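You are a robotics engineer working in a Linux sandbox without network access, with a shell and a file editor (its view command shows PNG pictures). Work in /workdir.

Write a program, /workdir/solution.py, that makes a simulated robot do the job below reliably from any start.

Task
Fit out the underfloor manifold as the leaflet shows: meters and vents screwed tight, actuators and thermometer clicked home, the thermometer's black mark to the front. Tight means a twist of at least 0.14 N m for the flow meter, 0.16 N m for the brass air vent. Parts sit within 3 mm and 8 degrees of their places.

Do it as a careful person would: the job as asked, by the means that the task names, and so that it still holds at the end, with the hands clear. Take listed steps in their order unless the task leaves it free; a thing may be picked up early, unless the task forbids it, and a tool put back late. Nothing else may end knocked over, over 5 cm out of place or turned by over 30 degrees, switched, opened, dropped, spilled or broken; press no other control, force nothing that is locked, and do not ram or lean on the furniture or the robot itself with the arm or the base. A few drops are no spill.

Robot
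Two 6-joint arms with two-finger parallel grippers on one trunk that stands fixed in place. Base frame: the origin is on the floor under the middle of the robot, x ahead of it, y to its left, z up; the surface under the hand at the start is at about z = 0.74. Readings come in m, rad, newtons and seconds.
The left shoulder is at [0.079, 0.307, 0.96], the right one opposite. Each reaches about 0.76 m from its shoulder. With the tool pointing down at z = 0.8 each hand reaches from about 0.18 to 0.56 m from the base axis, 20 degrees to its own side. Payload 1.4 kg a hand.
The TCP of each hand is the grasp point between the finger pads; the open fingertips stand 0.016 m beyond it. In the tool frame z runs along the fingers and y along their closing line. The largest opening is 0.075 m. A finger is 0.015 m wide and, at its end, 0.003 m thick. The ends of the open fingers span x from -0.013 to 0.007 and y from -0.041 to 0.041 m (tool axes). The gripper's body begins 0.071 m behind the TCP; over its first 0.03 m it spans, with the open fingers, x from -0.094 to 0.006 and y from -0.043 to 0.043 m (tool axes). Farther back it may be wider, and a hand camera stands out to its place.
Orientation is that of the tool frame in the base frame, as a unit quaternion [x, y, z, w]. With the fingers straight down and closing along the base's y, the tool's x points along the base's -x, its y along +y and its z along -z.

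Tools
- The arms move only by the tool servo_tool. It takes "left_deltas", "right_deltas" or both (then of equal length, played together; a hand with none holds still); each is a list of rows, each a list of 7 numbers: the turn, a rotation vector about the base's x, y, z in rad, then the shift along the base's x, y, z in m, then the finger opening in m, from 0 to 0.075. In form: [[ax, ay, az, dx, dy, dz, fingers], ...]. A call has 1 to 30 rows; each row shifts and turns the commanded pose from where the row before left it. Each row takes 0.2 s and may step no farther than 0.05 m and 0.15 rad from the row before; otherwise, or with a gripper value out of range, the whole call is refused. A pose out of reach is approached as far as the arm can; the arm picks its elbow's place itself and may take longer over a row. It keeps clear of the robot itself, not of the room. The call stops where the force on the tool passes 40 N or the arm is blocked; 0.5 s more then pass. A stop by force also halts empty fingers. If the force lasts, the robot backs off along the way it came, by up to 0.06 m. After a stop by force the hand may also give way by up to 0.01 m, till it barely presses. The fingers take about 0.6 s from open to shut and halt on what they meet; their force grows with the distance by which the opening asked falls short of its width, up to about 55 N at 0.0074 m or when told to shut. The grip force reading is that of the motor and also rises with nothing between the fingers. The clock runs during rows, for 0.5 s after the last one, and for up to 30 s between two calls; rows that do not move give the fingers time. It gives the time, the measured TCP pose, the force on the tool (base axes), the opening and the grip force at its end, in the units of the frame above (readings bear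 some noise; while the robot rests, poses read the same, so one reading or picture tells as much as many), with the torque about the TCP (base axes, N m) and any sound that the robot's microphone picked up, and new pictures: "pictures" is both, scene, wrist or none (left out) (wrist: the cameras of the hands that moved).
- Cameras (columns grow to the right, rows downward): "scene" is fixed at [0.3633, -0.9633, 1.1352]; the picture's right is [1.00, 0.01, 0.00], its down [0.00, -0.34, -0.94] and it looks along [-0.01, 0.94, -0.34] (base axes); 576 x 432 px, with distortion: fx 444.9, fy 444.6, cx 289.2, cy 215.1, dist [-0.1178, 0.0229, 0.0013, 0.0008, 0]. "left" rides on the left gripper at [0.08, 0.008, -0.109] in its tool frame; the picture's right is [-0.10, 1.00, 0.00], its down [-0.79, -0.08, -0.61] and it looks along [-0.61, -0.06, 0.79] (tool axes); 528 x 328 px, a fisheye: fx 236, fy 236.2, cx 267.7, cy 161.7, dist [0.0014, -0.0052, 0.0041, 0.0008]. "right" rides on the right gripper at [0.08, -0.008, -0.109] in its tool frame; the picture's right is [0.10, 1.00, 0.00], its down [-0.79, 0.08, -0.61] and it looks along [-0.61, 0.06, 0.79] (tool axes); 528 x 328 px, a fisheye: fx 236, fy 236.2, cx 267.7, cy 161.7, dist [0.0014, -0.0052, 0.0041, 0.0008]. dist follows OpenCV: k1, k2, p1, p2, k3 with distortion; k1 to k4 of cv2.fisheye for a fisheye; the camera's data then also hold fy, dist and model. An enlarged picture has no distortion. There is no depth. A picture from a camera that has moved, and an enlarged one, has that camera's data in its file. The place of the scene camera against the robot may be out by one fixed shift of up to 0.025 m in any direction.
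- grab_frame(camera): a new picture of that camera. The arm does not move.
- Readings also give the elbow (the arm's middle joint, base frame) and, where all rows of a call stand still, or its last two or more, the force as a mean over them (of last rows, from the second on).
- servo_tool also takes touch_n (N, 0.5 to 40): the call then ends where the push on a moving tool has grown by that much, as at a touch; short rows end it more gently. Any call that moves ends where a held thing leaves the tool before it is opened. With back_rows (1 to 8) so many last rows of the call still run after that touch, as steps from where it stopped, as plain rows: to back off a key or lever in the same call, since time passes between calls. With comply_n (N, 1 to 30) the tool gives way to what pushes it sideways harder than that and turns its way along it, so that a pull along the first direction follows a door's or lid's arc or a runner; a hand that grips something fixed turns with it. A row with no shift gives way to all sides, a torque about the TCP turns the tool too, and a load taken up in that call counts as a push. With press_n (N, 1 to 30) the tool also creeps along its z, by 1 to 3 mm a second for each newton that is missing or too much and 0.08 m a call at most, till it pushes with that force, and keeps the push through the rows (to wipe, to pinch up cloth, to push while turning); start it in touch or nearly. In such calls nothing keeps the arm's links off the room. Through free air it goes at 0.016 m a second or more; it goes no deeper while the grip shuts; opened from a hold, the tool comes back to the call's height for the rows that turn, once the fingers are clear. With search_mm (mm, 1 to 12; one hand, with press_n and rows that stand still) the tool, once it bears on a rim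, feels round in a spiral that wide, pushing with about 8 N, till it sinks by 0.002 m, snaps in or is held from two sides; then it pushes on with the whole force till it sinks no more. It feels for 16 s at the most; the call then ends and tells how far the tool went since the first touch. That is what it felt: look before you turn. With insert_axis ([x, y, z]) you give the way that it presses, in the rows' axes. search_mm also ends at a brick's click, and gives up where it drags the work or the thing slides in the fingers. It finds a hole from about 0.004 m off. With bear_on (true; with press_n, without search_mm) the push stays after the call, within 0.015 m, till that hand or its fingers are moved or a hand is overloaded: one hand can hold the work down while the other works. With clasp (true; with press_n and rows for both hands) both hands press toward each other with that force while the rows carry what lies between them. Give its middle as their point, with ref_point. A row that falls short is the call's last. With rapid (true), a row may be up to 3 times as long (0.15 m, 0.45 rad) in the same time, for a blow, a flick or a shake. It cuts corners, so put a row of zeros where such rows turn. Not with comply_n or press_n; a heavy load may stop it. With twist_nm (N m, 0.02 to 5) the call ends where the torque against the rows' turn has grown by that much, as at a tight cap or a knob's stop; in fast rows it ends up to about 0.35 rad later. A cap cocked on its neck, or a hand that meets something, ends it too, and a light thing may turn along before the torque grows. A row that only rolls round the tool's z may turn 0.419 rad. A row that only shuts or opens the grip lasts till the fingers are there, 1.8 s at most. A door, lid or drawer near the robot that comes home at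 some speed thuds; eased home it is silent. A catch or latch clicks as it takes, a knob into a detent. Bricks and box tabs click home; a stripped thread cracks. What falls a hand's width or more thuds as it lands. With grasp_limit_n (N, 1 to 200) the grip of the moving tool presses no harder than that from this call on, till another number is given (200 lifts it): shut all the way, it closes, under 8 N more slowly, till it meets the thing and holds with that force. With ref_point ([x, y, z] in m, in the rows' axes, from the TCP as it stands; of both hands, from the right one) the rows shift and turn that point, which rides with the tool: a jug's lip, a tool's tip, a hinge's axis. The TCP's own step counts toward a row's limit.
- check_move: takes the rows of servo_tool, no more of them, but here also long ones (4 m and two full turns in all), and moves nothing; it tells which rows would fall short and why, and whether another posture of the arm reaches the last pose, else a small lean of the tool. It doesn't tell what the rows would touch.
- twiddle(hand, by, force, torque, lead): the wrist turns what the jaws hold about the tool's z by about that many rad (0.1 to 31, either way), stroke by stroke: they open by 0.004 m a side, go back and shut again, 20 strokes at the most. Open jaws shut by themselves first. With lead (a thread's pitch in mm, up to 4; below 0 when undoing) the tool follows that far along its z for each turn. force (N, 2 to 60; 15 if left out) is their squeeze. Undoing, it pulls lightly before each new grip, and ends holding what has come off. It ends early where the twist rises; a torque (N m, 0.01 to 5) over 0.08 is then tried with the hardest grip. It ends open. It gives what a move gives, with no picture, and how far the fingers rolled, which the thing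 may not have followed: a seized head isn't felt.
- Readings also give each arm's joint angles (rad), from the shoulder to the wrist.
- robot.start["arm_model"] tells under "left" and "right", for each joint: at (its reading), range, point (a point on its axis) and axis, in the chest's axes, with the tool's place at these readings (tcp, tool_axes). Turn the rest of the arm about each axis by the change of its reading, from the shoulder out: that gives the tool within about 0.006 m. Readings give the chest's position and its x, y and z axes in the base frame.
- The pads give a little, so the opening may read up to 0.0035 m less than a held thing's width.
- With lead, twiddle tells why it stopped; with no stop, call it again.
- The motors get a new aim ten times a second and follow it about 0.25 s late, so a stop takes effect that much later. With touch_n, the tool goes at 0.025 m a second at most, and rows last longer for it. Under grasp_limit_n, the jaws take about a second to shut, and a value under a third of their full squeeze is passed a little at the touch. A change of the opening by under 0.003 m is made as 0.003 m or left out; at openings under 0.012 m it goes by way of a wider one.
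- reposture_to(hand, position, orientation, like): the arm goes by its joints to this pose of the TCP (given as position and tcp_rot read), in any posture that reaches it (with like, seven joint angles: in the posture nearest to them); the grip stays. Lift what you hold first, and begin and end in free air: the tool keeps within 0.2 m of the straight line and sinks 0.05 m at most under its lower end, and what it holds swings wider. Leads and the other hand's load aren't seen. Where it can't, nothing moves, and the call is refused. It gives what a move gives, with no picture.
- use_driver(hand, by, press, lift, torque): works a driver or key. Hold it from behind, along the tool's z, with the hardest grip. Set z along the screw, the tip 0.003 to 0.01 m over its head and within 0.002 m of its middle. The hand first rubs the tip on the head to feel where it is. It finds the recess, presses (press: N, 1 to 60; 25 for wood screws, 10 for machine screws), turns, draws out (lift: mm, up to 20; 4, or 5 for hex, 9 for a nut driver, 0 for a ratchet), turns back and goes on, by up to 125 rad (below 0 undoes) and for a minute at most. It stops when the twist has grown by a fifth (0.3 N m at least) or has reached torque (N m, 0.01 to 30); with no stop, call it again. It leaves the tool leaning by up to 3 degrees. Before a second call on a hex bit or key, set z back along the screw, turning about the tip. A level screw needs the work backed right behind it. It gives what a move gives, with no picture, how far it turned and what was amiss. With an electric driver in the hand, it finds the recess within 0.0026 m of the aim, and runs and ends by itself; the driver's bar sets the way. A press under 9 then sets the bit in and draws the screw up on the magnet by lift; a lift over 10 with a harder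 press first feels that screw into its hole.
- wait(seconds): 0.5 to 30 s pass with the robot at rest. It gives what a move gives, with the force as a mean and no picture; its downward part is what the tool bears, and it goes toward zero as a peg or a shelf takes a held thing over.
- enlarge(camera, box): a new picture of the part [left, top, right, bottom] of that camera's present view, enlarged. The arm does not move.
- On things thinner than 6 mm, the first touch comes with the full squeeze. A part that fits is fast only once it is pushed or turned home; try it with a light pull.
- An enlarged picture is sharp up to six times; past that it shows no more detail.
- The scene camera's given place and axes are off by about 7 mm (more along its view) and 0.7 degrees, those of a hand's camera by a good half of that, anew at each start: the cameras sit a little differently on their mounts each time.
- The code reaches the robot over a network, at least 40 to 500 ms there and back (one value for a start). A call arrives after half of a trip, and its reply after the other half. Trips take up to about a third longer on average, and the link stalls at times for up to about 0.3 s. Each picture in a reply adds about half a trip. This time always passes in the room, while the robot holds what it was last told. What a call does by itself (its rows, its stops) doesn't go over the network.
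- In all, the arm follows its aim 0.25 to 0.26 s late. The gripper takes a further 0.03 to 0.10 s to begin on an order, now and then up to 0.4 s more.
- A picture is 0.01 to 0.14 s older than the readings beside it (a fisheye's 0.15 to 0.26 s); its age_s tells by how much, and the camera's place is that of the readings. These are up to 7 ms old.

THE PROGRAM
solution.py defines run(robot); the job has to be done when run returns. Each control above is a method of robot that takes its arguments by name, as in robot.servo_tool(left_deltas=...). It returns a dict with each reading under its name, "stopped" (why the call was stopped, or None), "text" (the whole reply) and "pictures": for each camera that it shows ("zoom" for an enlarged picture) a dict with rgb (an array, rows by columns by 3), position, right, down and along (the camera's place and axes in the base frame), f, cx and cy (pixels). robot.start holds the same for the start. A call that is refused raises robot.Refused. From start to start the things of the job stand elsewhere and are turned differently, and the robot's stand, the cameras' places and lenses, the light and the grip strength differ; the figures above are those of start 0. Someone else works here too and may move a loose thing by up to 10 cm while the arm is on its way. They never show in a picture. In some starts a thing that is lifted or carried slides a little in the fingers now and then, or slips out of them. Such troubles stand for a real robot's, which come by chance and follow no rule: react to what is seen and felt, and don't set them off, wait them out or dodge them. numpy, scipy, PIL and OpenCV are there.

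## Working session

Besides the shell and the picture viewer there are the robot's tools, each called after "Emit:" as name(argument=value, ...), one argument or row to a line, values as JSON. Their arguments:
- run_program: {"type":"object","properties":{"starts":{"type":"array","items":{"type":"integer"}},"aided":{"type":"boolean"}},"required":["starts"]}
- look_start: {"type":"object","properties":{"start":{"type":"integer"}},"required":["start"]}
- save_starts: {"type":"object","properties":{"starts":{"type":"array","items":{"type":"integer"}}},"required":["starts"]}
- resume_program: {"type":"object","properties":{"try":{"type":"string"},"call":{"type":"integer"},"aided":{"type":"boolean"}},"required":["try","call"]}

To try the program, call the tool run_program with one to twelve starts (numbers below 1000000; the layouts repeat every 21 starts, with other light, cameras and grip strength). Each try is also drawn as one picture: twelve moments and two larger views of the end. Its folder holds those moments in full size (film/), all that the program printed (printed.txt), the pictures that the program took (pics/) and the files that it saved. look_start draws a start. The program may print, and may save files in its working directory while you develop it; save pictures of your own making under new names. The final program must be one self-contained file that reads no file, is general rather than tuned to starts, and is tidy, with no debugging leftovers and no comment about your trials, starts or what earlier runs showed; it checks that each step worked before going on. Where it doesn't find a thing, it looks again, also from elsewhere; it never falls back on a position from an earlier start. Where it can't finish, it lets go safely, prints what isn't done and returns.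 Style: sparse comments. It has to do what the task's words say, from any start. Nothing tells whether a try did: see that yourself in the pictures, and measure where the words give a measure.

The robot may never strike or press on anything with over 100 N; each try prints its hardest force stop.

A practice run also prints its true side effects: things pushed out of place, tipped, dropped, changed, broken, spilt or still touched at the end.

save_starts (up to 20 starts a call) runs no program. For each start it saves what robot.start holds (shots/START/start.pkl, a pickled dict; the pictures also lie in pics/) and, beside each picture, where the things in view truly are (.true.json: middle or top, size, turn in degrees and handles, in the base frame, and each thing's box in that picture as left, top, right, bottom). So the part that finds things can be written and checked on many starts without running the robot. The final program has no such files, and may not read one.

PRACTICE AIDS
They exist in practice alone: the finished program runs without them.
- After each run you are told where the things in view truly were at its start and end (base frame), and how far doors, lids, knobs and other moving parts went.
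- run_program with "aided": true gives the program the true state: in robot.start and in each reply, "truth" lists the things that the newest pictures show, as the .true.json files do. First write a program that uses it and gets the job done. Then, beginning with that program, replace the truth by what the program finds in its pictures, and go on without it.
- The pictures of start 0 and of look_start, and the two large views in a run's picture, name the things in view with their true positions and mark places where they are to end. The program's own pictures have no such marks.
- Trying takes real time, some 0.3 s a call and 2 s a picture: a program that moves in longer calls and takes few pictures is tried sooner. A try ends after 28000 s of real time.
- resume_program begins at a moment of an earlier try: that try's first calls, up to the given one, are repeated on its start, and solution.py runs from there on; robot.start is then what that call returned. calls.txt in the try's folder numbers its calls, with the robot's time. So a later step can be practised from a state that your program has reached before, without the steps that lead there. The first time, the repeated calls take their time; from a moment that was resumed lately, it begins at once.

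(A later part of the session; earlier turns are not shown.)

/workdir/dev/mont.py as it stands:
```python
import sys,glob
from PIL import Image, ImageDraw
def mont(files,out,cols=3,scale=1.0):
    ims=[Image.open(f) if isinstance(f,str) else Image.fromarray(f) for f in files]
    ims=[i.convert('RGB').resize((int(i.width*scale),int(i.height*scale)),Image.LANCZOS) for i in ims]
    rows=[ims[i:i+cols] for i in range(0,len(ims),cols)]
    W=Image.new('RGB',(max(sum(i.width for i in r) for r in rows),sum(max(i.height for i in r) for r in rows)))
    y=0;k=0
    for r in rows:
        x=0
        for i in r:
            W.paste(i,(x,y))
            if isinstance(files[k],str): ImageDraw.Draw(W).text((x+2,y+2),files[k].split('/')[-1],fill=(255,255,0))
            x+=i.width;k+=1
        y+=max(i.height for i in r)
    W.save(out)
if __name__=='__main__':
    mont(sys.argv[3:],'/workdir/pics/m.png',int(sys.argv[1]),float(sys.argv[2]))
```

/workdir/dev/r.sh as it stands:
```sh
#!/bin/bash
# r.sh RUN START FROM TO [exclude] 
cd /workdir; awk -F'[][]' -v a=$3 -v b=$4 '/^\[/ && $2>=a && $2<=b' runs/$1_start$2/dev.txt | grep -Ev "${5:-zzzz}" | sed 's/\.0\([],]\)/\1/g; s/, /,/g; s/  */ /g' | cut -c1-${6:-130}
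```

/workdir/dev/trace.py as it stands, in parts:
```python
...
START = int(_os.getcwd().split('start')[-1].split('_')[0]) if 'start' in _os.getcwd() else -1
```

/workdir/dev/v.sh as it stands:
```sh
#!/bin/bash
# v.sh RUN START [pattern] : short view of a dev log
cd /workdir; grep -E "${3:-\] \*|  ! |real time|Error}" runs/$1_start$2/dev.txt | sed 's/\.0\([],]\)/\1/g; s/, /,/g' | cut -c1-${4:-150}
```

```bash
cd /workdir && dev/r.sh 014 22 1604 1680 "send|manifold|actuator s" 120 | head -50; dev/r.sh 014 22 1790 1803 "send|manifold|actuator s" 120 | head; echo; dev/v.sh 014 27 | tail -n +8 | head -12;  dev/r.sh 014 22 455 458 send
```

```text
[1604] * take actuator(L92 az169)@[592,-292,760] r [578,-289,765] az -11 lean 47 room 123
[1609] feel left 0.2 lag [-0,0.4,1] [0.1,0.5,0.2] F [-1.7,0,1.1] T [0.02,0.05,0.01] gap 53.5/0N
[1611] feel left -1.2 lag [0.6,1.1,0.9] [0.1,0.2,0] F [-0.7,0.6,0.6] T [0.03,0.04,0.02] gap 53.5/0N
[1612] grasp 40.0 lag [1.3,0,1.4] [0.1,-0.1,-0] F [-0.69,-0.02,1.04] T [-0.02,0.01,0.03] gap 39.2/21N
[1616] grip False [-22.8,-0,30.1] tilt [40.3,0]
[1616] * insert actuator r [385,-34,878] az -89 lean -45 room 5
[1619] grip True [-22.3,-0.1,28.8] tilt [40.6,-0.1]
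[1619] sight [6.4,0.3,24] tilt [-0.1,2.5]
[1623] feel left -0.3 lag [1.3,-2.3,-1.7] [-1.2,0.4,-0.4] F [-0.1,-1,0.4] T [-0.05,0.02,-0.02] gap 39.2/21N
[1625] grip True [-22.2,-0.1,28.5] tilt [40.7,-0.1]
[1625] sight [0.6,0.6,9.7] tilt [0.1,0.2]
[1631] feel left 2.6 lag [0.4,1.5,6.6] [1.4,0.7,0.2] F [-0.3,-3,5.5] T [-0.1,0.04,-0.04] gap 39.0/21N
[1634] grip True [-22.8,-0.1,28.1] tilt [41.9,-0.1]
[1634] sight [-0.4,0.2,4.4] tilt [0.5,-0.1]
[1638] feel left 0.4 lag [-0.2,-0.6,1.3] [0.2,0.5,-0.1] F [0.4,-1.2,0.2] T [0.01,0,0.02] gap 39.0/21N
[1640] grip True [-22.9,-0.1,28.1] tilt [42,-0.1]
[1640] sight [0.1,-0.8,10.1] tilt [0.3,0.1]
[1645] feel left 3.4 lag [0.4,0.7,7.1] [1.5,0.6,0] F [-0.3,-3.3,4.8] T [-0.1,0.01,-0.02] gap 39.0/21N
[1648] grip True [-23.3,-0.1,27.9] tilt [42.7,-0.2]
[1648] sight [0.1,-0.3,4.7] tilt [0.7,-0]
[1653] feel left -0.9 lag [-0.3,-0.9,1.1] [-0,0.8,-0.4] F [-0.6,-0.7,-0.1] T [-0.01,0.03,0.03] gap 39.0/21N
[1655] grip True [-23.4,-0.1,27.9] tilt [42.7,-0.2]
[1655] sight [0.3,-0.9,9] tilt [0.6,0]
[1660] feel left 3.1 lag [-1.1,1.4,8.1] [1.7,0.9,0.4] F [-3,-2.4,3.7] T [-0.1,0,0] gap 39.0/21N
[1663] grip True [-23.9,-0.1,27.5] tilt [43.7,-0.2]
[1663] sight [-0,-0.1,4.4] tilt [0.6,-0.1]
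[1668] feel left -0.8 lag [-0.7,-1.2,1.3] [0.1,1.1,-0.1] F [-0.8,0.4,0.2] T [-0.01,0.03,-0.02] gap 39.0/22N
[1670] grip True [-24,-0,27.4] tilt [43.8,-0.3]
[1670] sight [0.3,0.2,9.4] tilt [0.8,0.2]
[1675] feel left 2.7 lag [-3.7,1.4,7.8] [1.7,1.6,0.6] F [-3.4,-3.3,4.9] T [-0.06,0.06,-0.03] gap 39.0/21N
[1678] grip True [-24.4,0.1,27.1] tilt [44.7,-0.4]
[1678] sight [-0.1,0.2,4.3] tilt [1.1,0.2]
[1791] grip True [-28.1,0.2,24.4] tilt [50.7,-0.7]
[1791] sight [0.6,2,7.3] tilt [-0.1,-0.6]
[1796] feel left -0.5 lag [1.3,0.3,4.3] [0.1,0.9,-0.3] F [-0.7,-0.3,0] T [0,0,-0.02] gap 39.0/21N
[1798] grip True [-28.1,0.2,24.3] tilt [50.7,-0.7]
[1798] sight [2.5,0.8,9.5] tilt [1,-0.1]
[1800] feel left 5.6 lag [1.6,0.9,6.5] [0.5,0.7,0.1] F [0.2,-0.6,2.1] T [-0.01,0.05,0.02] gap 39.0/21N
[1801] * TROUBLE the actuator does not go in

[125] * take ring@[295,-172,748] r [294,-174,762] az 45 lean 8 room 75
[136] * put_down r [458,-330,760] az -0 lean 7 room 89 -> ring@[460,-330,747]
[150] * stock - ring@[657,-367,747] + ring@[658,-349,747]
[151] * pull [-20,-50,0] from [451.9,121.3] -90.6
[173] * pulled [433.7,73.7] -89.8
[182] * take collar@[590,141,749] l [589,146,761] az -75 lean 30 room 28
[193] * put_down l [470,345,760] az 0 lean 30 room 96 -> collar@[475,345,749]
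[212] * take actuator@[639,-154,765] r [633,-156,779] az 15 lean 30 room 24
[222] * put_down r [394,-211,776] az 15 lean 30 room 70 -> actuator@[400,-210,766]
[248] * TROUBLE the adapter ring is not where it was
[256] * stock - ring@[236,44,747] + ring@[608,72,747] ring@[223,51,747]
[260] * take ring@[609,72,748] l [607,78,760] az -75 lean 38 room 13
[456] fit#142 manifold s=0.65 n=32 u=1 d=[-0.4,1.1,-1.2] [0.1,0.1,0]
[456] fit#143 rack s=0.50 n=663 u=0 d=[-0.9,0.2,-0] [0.1,0.1,0]
[457] fit#144 flow meter s=0.66 n=226 u=0 d=[-0.2,-0.2,0] [-0.1,-0,0]
[457] * TROUBLE the flow meter is not where it was
```

```bash
cd /workdir && dev/r.sh 014 22 1604 1634 "send|feel|grip|sight" ; cat > dev/fits.sh <<'EOF'
#!/bin/bash
# fits.sh RUN START COLS SCALE N... : montage of overlays
cd /workdir; r=runs/$1_start$2; c=$3; s=$4; shift 4; python dev/mont.py $c $s $(for n in "$@"; do printf "$r/dbg/%04d.jpg " $n; done)
EOF
chmod +x dev/fits.sh; dev/r.sh 014 27 246 248 send; dev/v.sh 014 27 | tail -n +20 | head -12
```

```text
[1604] fit#438 actuator s=0.63 n=190 u=0 d=[-0.6,0.1,-0.4] [0.1,0.4,0]
[1604] * take actuator(L92 az169)@[592,-292,760] r [578,-289,765] az -11 lean 47 room 123
[1612] grasp 40.0 lag [1.3,0,1.4] [0.1,-0.1,-0] F [-0.69,-0.02,1.04] T [-0.02,0.01,0.03] gap 39.2/21N
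[1616] fit#439 actuator s=0.42 n=137 u=1 d=[0.2,-0,-1.1] [0.3,1.6,0.2]
[1616] fit#440 actuator s=0.42 n=133 u=0 d=[-0.1,-0,-1.1] [0.4,1.9,0.1]
[1616] * insert actuator r [385,-34,878] az -89 lean -45 room 5
[1619] fit#441 manifold s=0.59 n=324 u=4 d=[-0.6,0.4,-0.7] [0.1,0.5,0.1]
[1619] fit#442 actuator s=0.63 n=148 u=1 d=[-0.1,-0.5,1.3] [-0.5,-0.1,0]
[1625] fit#443 manifold s=0.59 n=285 u=1 d=[-0.6,0.8,0.2] [0.1,0.1,0.1]
[1625] fit#444 actuator s=0.62 n=148 u=0 d=[-0,-0.1,0.3] [-0.1,0,0]
[1634] fit#445 manifold s=0.60 n=296 u=1 d=[-0.4,0.6,-0.3] [0,0.1,0.1]
[1634] fit#446 actuator s=0.60 n=156 u=0 d=[0.1,-0.7,-0.2] [-1.7,-0,0]
[247] fit#121 manifold s=0.62 n=150 u=1 d=[-0.2,-0.5,-1.7] [-0.1,0.1,-0]
[247] fit#122 adapter ring s=0.63 n=98 u=0 d=[-0.2,1.4,-0.2] [-0,0,0]
[248] fit#123 adapter ring s=0.49 n=125 u=0 d=[0,-0.5,-0.3] [0.1,0,-0]
[248] * TROUBLE the adapter ring is not where it was
[271] * put_down l [278,-202,757] az -75 lean 40 room 111 -> ring@[280,-210,747]
[297] * TROUBLE the flow meter is not where it was
[316] * take meter@[335,518,788] l [335,517,784] az 43 lean -0 room 83
[328] * insert flow meter l [481,156,871] az -30 lean 0 room 25
[349] * stroke 224 deg l [482,154,876] az 93 lean 5 room 13
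[369] * TROUBLE the fingers did not close on the part as expected
[380] * stroke 224 deg l [482,154,876] az 93 lean 5 room 13
[392] * TROUBLE the fingers did not close on the part as expected
[406] * stroke 224 deg l [482,154,876] az 93 lean 5 room 13
[418] * TROUBLE the fingers did not close on the part as expected
[434] * stroke 224 deg l [482,154,876] az 93 lean 5 room 13
[446] * TROUBLE the fingers did not close on the part as expected
```

```bash
cd /workdir && dev/r.sh 014 27 296 297 send; dev/r.sh 014 27 316 369 "zzz" 120 | grep -v "^\[3[12][0-9]\] send"; python dev/mont.py 3 0.9 runs/014_start22/dbg/{0439,0445,0144}.jpg runs/014_start27/dbg/0123.jpg $(dev/r.sh 014 27 297 349 | grep -E "^\[(297|349)\].*meter s" | grep -o "#[0-9]*" | cut -c2- | xargs printf "runs/014_start27/dbg/%04d.jpg ")
```

```text
[296] fit#141 manifold s=0.48 n=16 u=0 d=[0.9,0.7,-0.3] [0.1,-0.1,0]
[296] fit#142 rack s=0.42 n=856 u=1 d=[0.2,-2.2,-0.2] [-0.1,0.3,-0.5]
[297] fit#143 flow meter s=0.62 n=224 u=0 d=[-0.2,-0.3,0.4] [0,0,0]
[297] * TROUBLE the flow meter is not where it was
[316] fit#153 flow meter s=0.65 n=224 u=0 d=[-0.3,-0.2,0.6] [-0,-0,0]
[316] * take meter@[335,518,788] l [335,517,784] az 43 lean -0 room 83
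[321] feel left -0.8 lag [1,0.4,1.5] [0,-0.5,-0.1] F [0.9,0.6,1] T [0,0.01,0.01] gap 37.5/0N
[324] feel left 0.0 lag [1.9,-0.8,4.9] [-0.3,-0.8,-0.3] F [-2.9,-0.7,15.1] T [0.17,-0.86,0.01] gap 37.3/0N
[325] grasp 23.5 lag [2.8,-1.4,4.4] [-0.5,-0.6,-0.4] F [-2.28,-1.44,14.29] T [0.33,-0.69,-0.12] gap 24.2/21N
[328] fit#154 flow meter s=0.32 n=220 u=0 d=[-0.6,-0.7,0.3] [0.3,0.1,0]
[328] fit#155 flow meter s=0.34 n=220 u=2 d=[-0.7,-0.7,1.8] [1.8,-0.7,0]
[328] grip False [-1,0,28.6] tilt [-0.2,-0]
[328] * insert flow meter l [481,156,871] az -30 lean 0 room 25
[331] fit#156 manifold s=0.75 n=289 u=1 d=[-0.6,0.8,-1.5] [0.1,0.2,0.1]
[331] fit#157 flow meter s=0.39 n=220 u=1 d=[-1.1,0.5,0.4] [0.5,0,0]
[331] fit#158 flow meter s=0.42 n=220 u=1 d=[-2.4,1.2,2.3] [0.7,0.4,-0]
[331] grip False [-1,0,28.6] tilt [-0.2,-0]
[331] sight [-1.1,-1.2,30] tilt [-0.4,0.1]
[332] send 1 lag [1.5,0.2,-1.4] [-0.4,-0.5,0.3] F [-2.1,1.5,-0.6] T [-0.03,0.01,0] gap 24.2/21N
[333] send 2 lag [-1.3,1,-4.3] [-0,0.4,0.2] F [4.4,-2.5,0.2] T [-0.01,0.02,0.02] gap 24.2/21N
[334] send 2 lag [-0.2,0.2,-0.4] [-0.2,-0.2,0.2] F [-2.7,0.8,-0.7] T [-0.01,0.02,0] gap 24.2/21N
[335] send 2 lag [-0.8,0.3,-1.1] [-0.2,0,0.2] F [2.7,-0.4,0.1] T [-0.02,0.02,0.02] gap 24.2/21N
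[335] feel left -0.1 lag [-0.8,0.3,-1.1] [-0.2,0,0.2] F [2.7,-0.4,0.1] T [-0.02,0.02,0.02] gap 24.2/21N
[337] fit#159 manifold s=0.76 n=285 u=1 d=[-0,-0.7,0.8] [-0,-0.1,-0.1]
[337] fit#160 flow meter s=0.42 n=220 u=0 d=[-0.6,0.1,0] [-0.1,-0.6,0]
[337] fit#161 flow meter s=0.42 n=220 u=0 d=[-0.9,0.2,0.7] [-0.2,-0.8,0]
[337] grip False [-1,0,28.6] tilt [-0.2,-0]
[337] sight [-0.6,0.1,14.4] tilt [0.2,-0.1]
[338] send 2 lag [-0.2,-0.8,0.6] [-0.2,-0,0.2] F [-3.5,0.8,-0.9] T [0.01,0.02,0] gap 24.2/21N
[339] send 2 lag [-0.1,-0.9,0.9] [-0.2,0,0.1] F [1.6,-0.1,0.8] T [-0.01,0.02,0.02] gap 24.2/21N
[340] send 2 lag [-0.5,0,-0.1] [-0.2,0,0.3] F [3.8,-3.1,2.9] T [-0.04,0.07,0.03] gap 23.8/26N
[341] send 2 lag [-0.9,0,2] [-0.2,-0,0.3] F [3.9,-1.4,5.9] T [-0.06,0.08,-0.02] gap 23.8/26N
[342] send 2 lag [-1,0.5,3.9] [-0.2,0.1,0.4] F [-2,0.2,4.9] T [-0.05,0.05,0.04] gap 23.8/26N
[343] send 2 lag [-1.3,0.8,5.3] [-0.2,0.1,0.4] F [-0.3,0,8.6] T [-0.04,0.01,0.01] gap 23.8/25N
[344] send 2 lag [-1.5,1.4,6.8] [-0.2,0.1,0.4] F [3.2,-1.2,10.5] T [-0.02,0.08,-0.01] gap 23.8/26N
[344] feel left 1.2 lag [-1.5,1.4,6.8] [-0.2,0.1,0.4] F [3.2,-1.2,10.5] T [-0.02,0.08,-0.01] gap 23.8/26N
[344] feel left 1.2 lag [-1.5,1.4,6.8] [-0.2,0.1,0.4] F [3.2,-1.2,10.5] T [-0.02,0.08,-0.01] gap 23.8/26N
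[345] send 2 lag [0.3,-0,2.9] [-0.4,-0.4,0.3] F [-0.14,0.04,2.54] T [-0.02,0.03,-0.02] gap 32.1/0N
[346] send 4 lag [5.6,-2,0.5] [-0.8,-1.4,0.3] F [-2.9,1.1,-0.8] T [-0.02,-0.01,-0.02] gap 32.1/0N
[349] fit#162 manifold s=0.77 n=341 u=0 d=[-0.4,0.4,-0.6] [0.1,0.1,-0]
[349] fit#163 flow meter s=0.64 n=217 u=0 d=[-0.1,0.1,0.8] [0.1,0.1,0]
[349] * stroke 224 deg l [482,154,876] az 93 lean 5 room 13
[350] send 5 lag [0.1,0.7,-2.1] [0.2,0.2,-0.6] F [2.87,-1.47,0.27] T [-0.01,0.02,-0.03] gap 45.7/0N
[352] fit#164 manifold s=0.60 n=637 u=2 d=[1.2,0.8,0.8] [-0,-0.1,-0]
[353] send 4 lag [0.6,0.3,-1.7] [0.1,0.2,-0.5] F [3.23,-1.16,0.45] T [0.02,0.02,-0.04] gap 36.9/0N
[354] send 2 lag [-0,-0.2,-0.2] [0.1,0.2,-0.4] F [3.9,-1.1,1.5] T [0.02,0.05,-0.05] gap 36.9/0N
[355] send 2 lag [-0.1,0.2,1.1] [0.1,0.3,-0.3] F [3.1,-0.4,-0.1] T [0.01,-0.01,-0.02] gap 36.9/0N
[356] send 2 lag [-1.3,1.3,-0.1] [0.1,0.3,-0.3] F [4,-1.2,0.8] T [0.02,0.01,0.01] gap 36.9/0N
[357] send 2 lag [-0.4,1.2,1.6] [-0,-0,-0.3] F [1,-0.3,1.5] T [-0.03,-0.01,-0.03] gap 36.9/0N
[357] feel left 0.6 lag [-0.4,1.2,1.6] [-0,-0,-0.3] F [1,-0.3,1.5] T [-0.03,-0.01,-0.03] gap 36.9/0N
[358] send 2 lag [0.1,1.1,2.2] [-0.1,-0.2,-0.3] F [1,-0.3,1.3] T [-0.02,0.04,0.03] gap 36.9/0N
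[359] send 2 lag [-0.4,1.1,1.3] [-0.1,-0.1,-0.3] F [1.8,-0.7,0.5] T [0.03,0.03,0.01] gap 36.9/0N
[359] feel left -1.3 lag [-0.4,1.1,1.3] [-0.1,-0.1,-0.3] F [1.8,-0.7,0.5] T [0.03,0.03,0.01] gap 36.9/0N
[360] send 15 lag [1.5,-0.6,-1] [0.3,0.5,-1.5] F [2.2,-0.8,-0.1] T [-0.04,-0.02,-0.01] gap 36.9/0N
[361] send 2 lag [-0.5,0,-0.8] [0.3,0.6,-0.1] F [0.26,-0.18,0.08] T [-0.01,-0.02,-0.01] gap 23.8/32N
[361] grasp 23.5 lag [-0.5,0,-0.8] [0.3,0.6,-0.1] F [0.26,-0.18,0.08] T [-0.01,-0.02,-0.01] gap 23.8/32N
[362] send 7 lag [1,1.2,2.3] [0.7,-0.3,1.5] F [-2.2,1.1,-1.3] T [-0.01,-0.01,0.04] gap 23.8/32N
[363] send 7 lag [1.5,0.6,3.6] [0.4,-0.7,2.4] F [-0.9,0.2,0] T [0,0,0.02] gap 23.8/32N
[364] send 7 lag [-1.4,3.3,1.9] [0.3,0.4,2.7] F [1.2,-1.5,4.4] T [-0.01,-0.02,0.03] gap 23.8/32N
[365] send 6 lag [-1.4,5.1,2.1] [0.8,0.4,2.6] F [1.3,0.3,4.1] T [-0.01,0.01,0.05] gap 23.8/32N
[366] send 2 lag [0.5,1.8,0.9] [0.1,0.1,0.9] F [1.65,-0.42,1.29] T [0.05,0.02,0.02] gap 35.1/0N
[367] send 28 lag [1.6,-0.5,-0.6] [0.5,0.6,-1.6] F [3.4,-1.4,0.2] T [0.02,0,-0.03] gap 35.1/0N
[368] send 2 lag [0.5,0.3,-0.5] [0.4,0.5,-0.4] F [1,-0.36,-0.39] T [-0.01,0,-0.01] gap 0.0/0N
[369] send 2 lag [-0.9,0.3,-1.3] [0.5,0.7,-0.3] F [2.1,-0.48,-0.25] T [-0.05,0.01,-0.01] gap 35.5/0N
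[369] * TROUBLE the fingers did not close on the part as expected
```

View /workdir/pics/m.png

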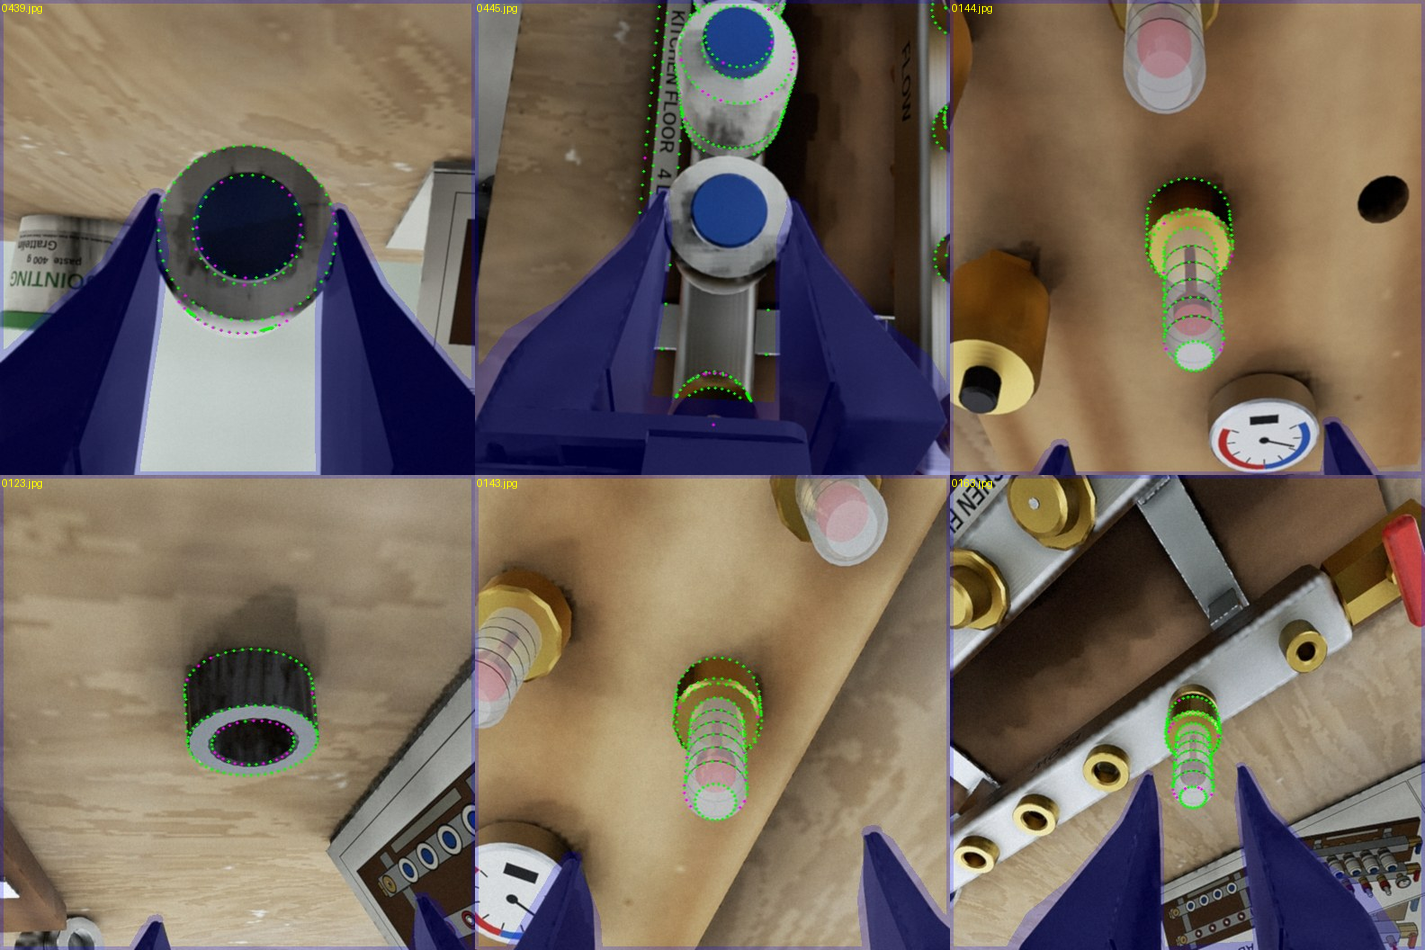

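```bash
cd /workdir && wc -l src/*.py && cat src/10_geometry.py src/20_shapes.py
```

```text
  144 src/10_geometry.py
  334 src/20_shapes.py
  241 src/30_vision.py
   77 src/35_finding.py
  114 src/40_calibration.py
  101 src/45_bench.py
  209 src/50_arm.py
  195 src/60_worker.py
  171 src/65_planner.py
  425 src/70_fitter.py
 2011 total
"""Fits out the underfloor manifold: meters, vents, collars, thermometer, rings, actuators."""
import copy
import itertools
import re
from dataclasses import dataclass, replace
from functools import cached_property

import cv2
import numpy as np
from scipy.spatial.transform import Rotation

MM = 0.001
DEG = np.pi / 180
TABLE = 0.74
X, Y, Z = np.eye(3)


# ---------------------------------------------------------------- poses

def rot(vector):
    return Rotation.from_rotvec(vector).as_matrix()


def unrot(matrix):
    return Rotation.from_matrix(matrix).as_rotvec()


def about(axis, angle):
    return rot(np.multiply.outer(angle, axis))


def norm(v):
    return np.linalg.norm(v, axis=-1)


def unit(v):
    return v / np.maximum(norm(v), 1e-12)[..., None]


def wrap(angle):
    return (angle + np.pi) % (2 * np.pi) - np.pi


def heading(v):
    return np.arctan2(v[..., 1], v[..., 0])


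def pose(p=(0, 0, 0), R=np.eye(3)):
    p = np.asarray(p, float)
    T = np.zeros(np.broadcast_shapes(p.shape[:-1], R.shape[:-2]) + (4, 4))
    T[..., :3, :3], T[..., :3, 3], T[..., 3, 3] = R, p, 1
    return T


def inv(T):
    return np.linalg.inv(T)


def carry(T, points):
    """Points given in the frame T (or in each of many), in the outer frame."""
    points = np.asarray(points, float)
    if points.ndim == 1:
        return T[..., :3, :3] @ points + T[..., :3, 3]
    return points @ np.swapaxes(T[..., :3, :3], -1, -2) + T[..., None, :3, 3]


def shifted(T, by):
    return pose(T[..., :3, 3] + by, T[..., :3, :3])


def swung(T, vector, centre):
    R = rot(vector)
    return pose(centre - R @ centre, R) @ T


def nudged(T, twist):
    return pose(T[..., :3, 3] + twist[..., 3:], rot(twist[..., :3]) @ T[..., :3, :3])


def twist_between(A, B):
    return np.r_[unrot(B[:3, :3] @ A[:3, :3].T), B[:3, 3] - A[:3, 3]]


def line(A, B, step, turn=0.13):
    twist = twist_between(A, B)
    n = max(1, int(np.ceil(max(norm(twist[:3]) / turn, norm(twist[3:]) / step))))
    return nudged(A, np.outer(np.arange(1, n + 1) / n, twist))


def grid(*axes):
    return np.stack(np.meshgrid(*axes, indexing="ij"), -1).reshape(-1, len(axes))


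def span(half, step):
    n = int(round(half / step))
    return np.arange(-n, n + 1) * step


def circle(radius, count):
    angles = np.arange(count) * 2 * np.pi / count
    return radius * np.c_[np.cos(angles), np.sin(angles), 0 * angles]


def attitude(yaw, lean):
    """Tool axes with a level closing line, the fingers leaning from straight down toward yaw."""
    return about(Z, yaw) @ about(Y, np.pi - lean)


# ---------------------------------------------------------------- arm kinematics

JOINT_LOW = np.array([-2.5, -1.535, 0.4, -1.535, -1.535, -2.059])
JOINT_HIGH = np.array([2.5, 2.059, 3.054, 1.535, 1.535, 2.059])
UPPER_ARM, FOREARM, ELBOW_BEND = 0.264, np.hypot(0.245, 0.06), np.arctan2(0.06, 0.245)
LINKS = np.array([[0.02, 0, 0], [0, 0, UPPER_ARM], [-0.06, 0, 0.245], [0, 0, 0.074], [0, 0, 0], [0.044, 0, 0.1663]])
JOINT_AXES = np.array([Z, Y, Y, Y, -X, Z])


def forward(base, q):
    """The tool's pose, and a point and the axis of each joint."""
    p, R, points, axes = base + np.zeros(q.shape[:-1] + (3,)), np.eye(3), [], []
    for i in range(6):
        R = R @ about(JOINT_AXES[i], q[..., i])
        points.append(p)
        axes.append(R @ JOINT_AXES[i])
        p = p + R @ LINKS[i]
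    return pose(p, R), np.stack(points, -2), np.stack(axes, -2)


def inverse(base, T):
    """Joint angles for tool poses, and how much farther the arm could stretch."""
    wrist = carry(T, -LINKS[5]) - base
    swing = heading(wrist)
    R = about(Z, -swing) @ T[..., :3, :3]
    pitch = np.arctan2(R[..., 0, 2], R[..., 2, 2]) % (2 * np.pi)
    side = np.arcsin(np.clip(R[..., 1, 2], -1, 1))
    out = norm(wrist[..., :2]) - LINKS[0, 0] - LINKS[3, 2] * np.sin(pitch)
    up = wrist[..., 2] - LINKS[3, 2] * np.cos(pitch)
    length = np.hypot(out, up)
    bend = np.arccos(np.clip((length ** 2 - UPPER_ARM ** 2 - FOREARM ** 2) / (2 * UPPER_ARM * FOREARM), -1, 1))
    shoulder = np.arctan2(out, up) - np.arctan2(FOREARM * np.sin(bend), UPPER_ARM + FOREARM * np.cos(bend))
    elbow = bend + ELBOW_BEND
    roll = heading((about(X, side) @ about(Y, -pitch) @ R)[..., 0])
    q = np.stack([swing, shoulder, elbow, pitch - shoulder - elbow, side, roll], -1)
    return q, UPPER_ARM + FOREARM - length


# ---------------------------------------------------------------- shapes (measures in mm)

class Shape:
    """Solids for hiding and collision, edges for fitting, and coloured surface points.

    tilts are the angles of its axis at which it can rest, holds the heights at which it can be gripped.
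    """

    def __init__(self, name, tint=None, tilts=(0,), holds=()):
        self.name, self.tint, self.tilts, self.holds = name, tint, np.array(tilts) * DEG, np.array(holds) * MM
        self.cylinders, self.boxes, self.barrels = np.zeros((0, 5)), np.zeros((0, 6)), np.zeros((0, 4))
        self.edges, self.skin, self.tints = np.zeros((0, 7)), np.zeros((0, 3)), np.zeros(0, str)
        self.middle, self.size = np.zeros(3), 0

    def ring(self, r, z, x=0, y=0, stripe=False, count=None):
        count = count or max(24, int(3 * r))
        a = np.arange(count) * 2 * np.pi / count
        out, along = np.c_[np.cos(a), np.sin(a), 0 * a], np.c_[-np.sin(a), np.cos(a), 0 * a]
        self.edges = np.r_[self.edges, np.c_[(r * out + (x, y, z)) * MM, along * r * a[1] * MM, 0 * a + stripe]]

    def outline(self, corners, step=8, closed=True):
        corners = np.array(corners, float)
        for a, b in zip(corners, np.roll(corners, -1, 0)[:None if closed else -1]):
            n = max(2, int(norm(b - a) / step))
            points = a + np.outer((np.arange(n) + 0.5) / n, b - a)
            self.edges = np.r_[self.edges, np.c_[points * MM, np.tile((b - a) / n * MM, (n, 1)), np.zeros(n)]]

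    def rectangle(self, x0, x1, y0, y1, z, step=8):
        self.outline([(x0, y0, z), (x1, y0, z), (x1, y1, z), (x0, y1, z)], step)

    def paint(self, tint, points):
        self.skin, self.tints = np.r_[self.skin, np.array(points) * MM], np.r_[self.tints, [tint] * len(points)]

    def paint_round(self, tint, r, z, x=0, y=0, count=12):
        a = np.arange(count) * 2 * np.pi / count
        self.paint(tint, np.c_[x + r * np.cos(a), y + r * np.sin(a), z + 0 * a])

    def cylinder(self, r, z0, z1, x=0, y=0, sides=0):
        self.cylinders = np.r_[self.cylinders, [np.array([x, y, z0, z1, r]) * MM]]
        for z in np.linspace(z0 + 1.2, z1 - 1.2, sides):
            self.barrels = np.r_[self.barrels, [np.array([x, y, z, r]) * MM]]

    def box(self, x0, x1, y0, y1, z0, z1):
        self.boxes = np.r_[self.boxes, [np.array([x0, y0, z0, x1, y1, z1]) * MM]]

    def laden(self, load):
        """A copy that takes in other shapes at their offsets."""
        s = copy.copy(self)
        for other, (x, y, z) in load:
            s.cylinders = np.r_[s.cylinders, other.cylinders + (x, y, z, z, 0)]
            s.barrels = np.r_[s.barrels, other.barrels + (x, y, z, 0)]
            s.edges = np.r_[s.edges, other.edges + (x, y, z, 0, 0, 0, 0)]
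            s.skin, s.tints = np.r_[s.skin, other.skin[::3] + (x, y, z)], np.r_[s.tints, other.tints[::3]]
        return s.finish()

    def finish(self):
        c = self.cylinders
        self.low = np.r_[self.boxes[:, :3], np.c_[c[:, :2] - c[:, 4:], c[:, 2]]].min(0)
        self.high = np.r_[self.boxes[:, 3:], np.c_[c[:, :2] + c[:, 4:], c[:, 3]]].max(0)
        self.middle, self.size = (self.low + self.high) / 2, norm(self.high - self.low) / 2
        self.radius, self.height = self.high[0], self.high[2]
        return self

    def resting(self, tilt, yaw):
        """Its pose on a floor at z = 0, its middle over the origin."""
        R, c = about(Z, yaw) @ about(Y, tilt), self.cylinders
        lowest = (c[:, 2:4] * np.cos(tilt) - c[:, 4:] * np.sin(tilt)).min() if tilt else 0
        return pose((*-(R @ self.middle)[:2], -lowest), R)

    def edges_from(self, eye):
        """Rows of point, tangent step and stripe flag, with the outlines of round sides as seen from eye."""
        b, rows = self.barrels, [self.edges]
        to_eye = eye[:2] - b[:, :2]
        for side in (1, -1):
            a = heading(to_eye) + side * np.arccos(np.minimum(1, b[:, 3] / norm(to_eye)))
            points = b[:, :3] + b[:, 3:] * np.c_[np.cos(a), np.sin(a), 0 * a]
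            rows.append(np.c_[points, np.tile([0, 0, 2 * MM, 0], (len(b), 1))])
        return np.vstack(rows)

    def hides(self, points, eye, grow):
        o, d = points[:, None], (eye - points)[:, None] + 1e-12
        a, b = (self.boxes[:, :3] - grow - o) / d, (self.boxes[:, 3:] + grow - o) / d
        hidden = (np.maximum(np.minimum(a, b).max(2), 0) < np.minimum(np.maximum(a, b).min(2), 1)).any(1)
        c = self.cylinders
        off = o[..., :2] - c[:, :2]
        square, mixed = (d[..., :2] ** 2).sum(2), (off * d[..., :2]).sum(2)
        root = np.sqrt(np.maximum(mixed ** 2 - square * ((off ** 2).sum(2) - (c[:, 4] + grow) ** 2), 0))
        a, b = (c[:, 2] - grow - o[..., 2]) / d[..., 2], (c[:, 3] + grow - o[..., 2]) / d[..., 2]
        enter = np.maximum(np.maximum((-mixed - root) / square, np.minimum(a, b)), 0)
        leave = np.minimum(np.minimum((-mixed + root) / square, np.maximum(a, b)), 1)
        return hidden | (enter < leave).any(1)

    def distance(self, points):
        best = np.full(len(points), np.inf)
        for b in self.boxes:
            over = np.maximum(b[:3] - points, points - b[3:])
            best = np.minimum(best, norm(np.maximum(over, 0)) + np.minimum(over.max(1), 0))
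        for x, y, z0, z1, r in self.cylinders:
            out, over = np.hypot(points[:, 0] - x, points[:, 1] - y) - r, np.maximum(z0 - points[:, 2], points[:, 2] - z1)
            best = np.minimum(best, np.hypot(np.maximum(out, 0), np.maximum(over, 0)) + np.minimum(np.maximum(out, over), 0))
        return best


LOOPS = (-82.5, -27.5, 27.5, 82.5)


def manifold_shape():
    s = Shape("manifold", "brown")

    def port(x, y, foot, top, r, bore):
        for radius, z in ((r - 0.2, top), (bore, top), (r - 0.35, foot + 0.5)):
            s.ring(radius, z, x, y, count=24)
        s.cylinder(r - 0.35, foot, top, x, y, sides=3)
        s.paint_round("brass", r - 2, top, x, y, 3)

    for x in LOOPS:
        port(x, 48, 100, 110, 12, 6.5)
        s.ring(10.4, 103.2, x, -48, count=24)
        s.cylinder(10.35, 84.5, 103.2, x, -48, sides=5)
        s.cylinder(16, 75, 84.5, x, -48)
        s.cylinder(1.5, 103, 106.5, x, -48)
        s.paint_round("brass", 6, 104, x, -48, 4)
        s.paint("white", [(x - 27.5, 48, 100), (x + 29, -48, 75)])
    port(-138, 48, 100, 120, 8, 3.4)
    s.box(-210, 210, -95, 95, 0, 17.9)
    s.rectangle(-210, 210, -95, 95, 18)
    s.rectangle(-85.2, 85.2, -89.9, -75.8, 18)
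    s.paint("white", [(x, -83, 18) for x in (-80, 20, 80)] + [(x, -48, 75) for x in (-150, -130, -110)])
    s.paint("brown", grid((-190, -160, 150, 170, 195), (-82, 0, 82), [18]))
    for x in (-115, 115):
        s.rectangle(x - 12, x + 12, -88, 88, 20.6)
    for y, top, tint in ((48, 100, "red"), (-48, 75, "blue")):
        port(146.1, y, top, top + 10, 14, 8.1)
        s.box(-203, 178, y - 17, y + 17, top - 34, top)
        s.box(-188, -178, y - 23, y + 23, top, top + 20)
        s.paint(tint, [(-182.5, y + dy, top + 20) for dy in (-12, 0, 12)])
        for x in (-115, 115):
            s.box(x - 11, x + 11, y - 19, y + 19, 20, top - 30)
        for x in LOOPS:
            s.cylinder(10, top - 52, top - 30, x, y)
    return s.finish()


def rack_shape():
    s = Shape("rack", "pine")
    s.box(-85, 85, -105, 105, 0, 20)
    s.rectangle(-85, 85, -105, 105, 20)
    s.paint("pine", grid((-72, -28, 30, 74), (-94, -45, 28, 94), [20]))
    return s.finish()


def meter_shape():
    s = Shape("flow meter", "brass", (0, 95), (20,))
    s.cylinder(6, 0, 8, sides=2)
    s.cylinder(11.73, 8, 23, sides=6)
    s.cylinder(7, 23, 62, sides=14)
    s.cylinder(4.2, 62, 66)
    for r, z in ((11.73, 8), (11.73, 23), (10.73, 24), (7, 24), (4.5, 66)):
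        s.ring(r, z)
    for k in range(5):
        s.ring(7.18, 32.35 + 7 * k, stripe=True)
    s.paint_round("brass", 12, 15)
    s.paint_round("brass", 9.5, 24)
    s.paint_round("white", 7.2, 43)
    s.paint_round("white", 7.2, 58)
    return s.finish()


def vent_shape():
    s = Shape("air vent", "brass", (0, 90), (39,))
    s.cylinder(7.5, 0, 8, sides=2)
    s.cylinder(10.5, 8, 18)
    s.cylinder(14.94, 18, 47.5, sides=12)
    s.cylinder(13, 47, 50.7)
    s.cylinder(5, 51, 59, sides=4)
    s.cylinder(4, 59, 60)
    for r, z in ((6, 0), (14.94, 18), (13.42, 50.95), (5, 50.95), (5, 59), (4.2, 60)):
        s.ring(r, z)
    for z in (22, 32, 42):
        s.paint_round("brass", 15, z)
    s.paint_round("grey", 2, 60, count=4)
    return s.finish()


def thermometer_shape():
    s = Shape("thermometer", "white", (50, 90, 180), (29,))
    s.cylinder(3, 0, 20, sides=6)
    s.cylinder(19.94, 20, 32.1, sides=5)
    s.cylinder(18.5, 32, 33)
    for r, z in ((19.94, 20), (19.94, 32.1), (18.88, 33)):
        s.ring(r, z)
    s.rectangle(-5, 5, -12.78, -8.5, 33.25, step=1)
    for r in (13.57, 16.6):
        s.outline([(r * np.cos(a), r * np.sin(a), 33.25) for a in np.linspace(-25, 205, 24) * DEG], closed=False)
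    s.paint_round("white", 6, 33)
    s.paint("red", [(15 * np.cos(a), 15 * np.sin(a), 33) for a in np.array([-10, 30, 70]) * DEG])
    s.paint("blue", [(-15 * np.cos(a), 15 * np.sin(a), 33) for a in np.array([-10, 30, 70]) * DEG])
    return s.finish()


def sleeve_shape(name, tint, r, bore, height):
    s = Shape(name, tint, (0, 90), (10.5, 13))
    s.cylinder(r, 0, height, sides=6)
    for z in (0.1, height - 0.1):
        s.ring(r, z)
        s.ring(bore, z)
    for radius, z in (((r + bore) / 2, 0), (r, height / 2), ((r + bore) / 2, height)):
        s.paint_round(tint, radius, z)
    return s.finish()


def actuator_shape():
    s = Shape("actuator", "white", (0, 93), (24, 32))
    s.cylinder(20, 0, 40, sides=14)
    s.cylinder(17.5, 40, 44)
    s.cylinder(11, 44, 50)
    s.cylinder(10, 50, 51)
    for r, z in ((19.95, 0), (12.2, 0), (18, 44), (11, 46), (10.05, 51)):
        s.ring(r, z)
    s.ring(20.2, 12.5, stripe=True)
    for r, z in ((16, 0), (20, 5), (20, 22), (20, 35), (15, 45)):
        s.paint_round("white", r, z)
    s.paint_round("blue", 6, 51)
    s.paint_round("blue", 11, 48.5)
    return s.finish()


def block_shape(*sides):
    s = Shape("block")
    s.box(*sides)
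    return s.finish()


MANIFOLD, RACK = manifold_shape(), rack_shape()
STAND, BARS = block_shape(-100, 175, -440, 440, 790, 860), block_shape(-205, 180, -65, 65, 0, 110)
METER, VENT, THERMOMETER, ACTUATOR = meter_shape(), vent_shape(), thermometer_shape(), actuator_shape()
COLLAR = sleeve_shape("locking collar", "red", 13.15, 8.4, 18)
RING = sleeve_shape("adapter ring", "grey", 17.46, 11.1, 15)
RACK_HOLES = list(zip([METER] * 4 + [VENT] * 2 + [THERMOMETER], MM * np.array(
    [(-55, -75, 14), (-55, -15, 14), (0, -75, 14), (0, -15, 14), (58, -70, 14), (58, 0, 14), (-20, 65, 4)])))
NEEDED = {COLLAR: 4, ACTUATOR: 4, RING: 4, VENT: 2, METER: 4, THERMOMETER: 1}

# Sections of a finger along the tool's z: its back edge and its thickness.
FINGER = np.array([(16, -7, 3.2), (9, -14, 4.5), (2, -21, 5.8), (-6, -30, 7.3), (-14, -38, 10), (-23, -48, 14),
                   (-33, -61, 20), (-44, -100, 31), (-58, -100, 33)])


def sheet(a, b, c, d, step):
    """Points over the four-cornered patch between the lines ab and cd."""
    a, b, c, d = np.array([a, b, c, d], float)
    rows = int(max(norm(c - a), norm(d - b)) / step) + 2
    return np.vstack([np.linspace(p, q, int(norm(q - p) / step) + 2)
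                      for p, q in zip(np.linspace(a, c, rows), np.linspace(b, d, rows))])


def finger_cloud():
    sections = [[(6, 0, z), (6, thick, z), ((6 + back) / 2, thick, z), (back, thick if z < -40 else thick / 2, z), (back, 0, z)]
                for z, back, thick in FINGER]
    return np.unique(np.vstack([sheet(p[i - 1], p[i], q[i - 1], q[i], 7 if p[0][2] > -10 else 11).round(1)
                                for p, q in zip(sections, sections[1:]) for i in range(5)]), axis=0) * MM


def palm_cloud():
    angles = np.arange(12) * np.pi / 6
    motors = [(-44 + 33 * np.cos(a), 33 * np.sin(a), z) for a in angles for z in range(-100, -280, -22)]
    return np.vstack([grid(np.linspace(-94, 6, 9), span(48, 12), [-60]), grid((-94, -44, 6), span(48, 16), (-75, -90)),
                      motors, grid(range(0, 80, 10), (-10, 10), [-120]), grid((72, 90, 108), (-20, 0, 20), (-104, -140))]) * MM


FINGER_CLOUD, PALM_CLOUD = finger_cloud(), palm_cloud()
PINCH = np.array([-1, 0, 9]) * MM


def hand_cloud(gap):
    finger = FINGER_CLOUD + (0, gap / 2, 0)
    return np.vstack([finger, finger * (1, -1, 1), PALM_CLOUD])


# A finger's outline as its camera sees it: outer edge, tip and inner edge.
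FINGER_OUTLINE = ([(2.8, 18.2, -34.6), (2.8, 7.8, -9.3), (2.8, 3.6, 14.5)], [(4.4, 0.4, 16), (4.4, 1.8, 16)],
                  [(-10.3, -0.27, 15), (-21.4, 0.05, 4.9), (-45.7, 2.2, -17.9)])


def fingertip_shape(gap):
    s = Shape("fingertips")
    for side, edge in itertools.product((1, -1), FINGER_OUTLINE):
        s.outline(np.add(edge, (0, gap / MM / 2, 0)) * (1, side, 1), step=0.3 if len(edge) == 2 else 1, closed=False)
    return s


class Body:
    def __init__(self, shape, where):
        self.shape, self.pose = shape, where
        self.holder, self.offset, self.mishaps = None, None, 0

    def attach(self, holder):
        self.holder, self.offset = holder, inv(holder.pose) @ self.pose

    @property
    def middle(self):
        return carry(self.pose, self.shape.middle)

    @property
    def upright(self):
        return self.pose[2, 2] > 0.9

    @property
    def keyed(self):
        return self.shape is THERMOMETER and self.upright

    def covers(self, points, margin=0):
        return (np.abs(carry(inv(self.pose), points)[..., :2]) < self.shape.high[:2] + margin).all(-1)

    def bounds(self, margin):
        half = np.abs(self.pose[:3, :3]) @ (self.shape.high - self.shape.middle) + margin
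        return self.middle - half, self.middle + half

    def hides(self, points, eye, grow):
        to_middle, rays = self.middle - eye, unit(points - eye)
        near = norm(np.cross(rays, to_middle)) < self.shape.size + 3 * MM
        hidden, local = np.zeros(len(points), bool), inv(self.pose)
        if near.any():
            hidden[near] = self.shape.hides(carry(local, points[near]), carry(local, eye), grow)
        return hidden

    def distance(self, points, within):
        """Distance of points from the body; beyond `within` it is only a lower bound."""
        local = carry(inv(self.pose), points)
        result = np.maximum(self.shape.low - local, local - self.shape.high).max(-1)
        near = result < within
        result[near] = self.shape.distance(local[near])
        return result
```

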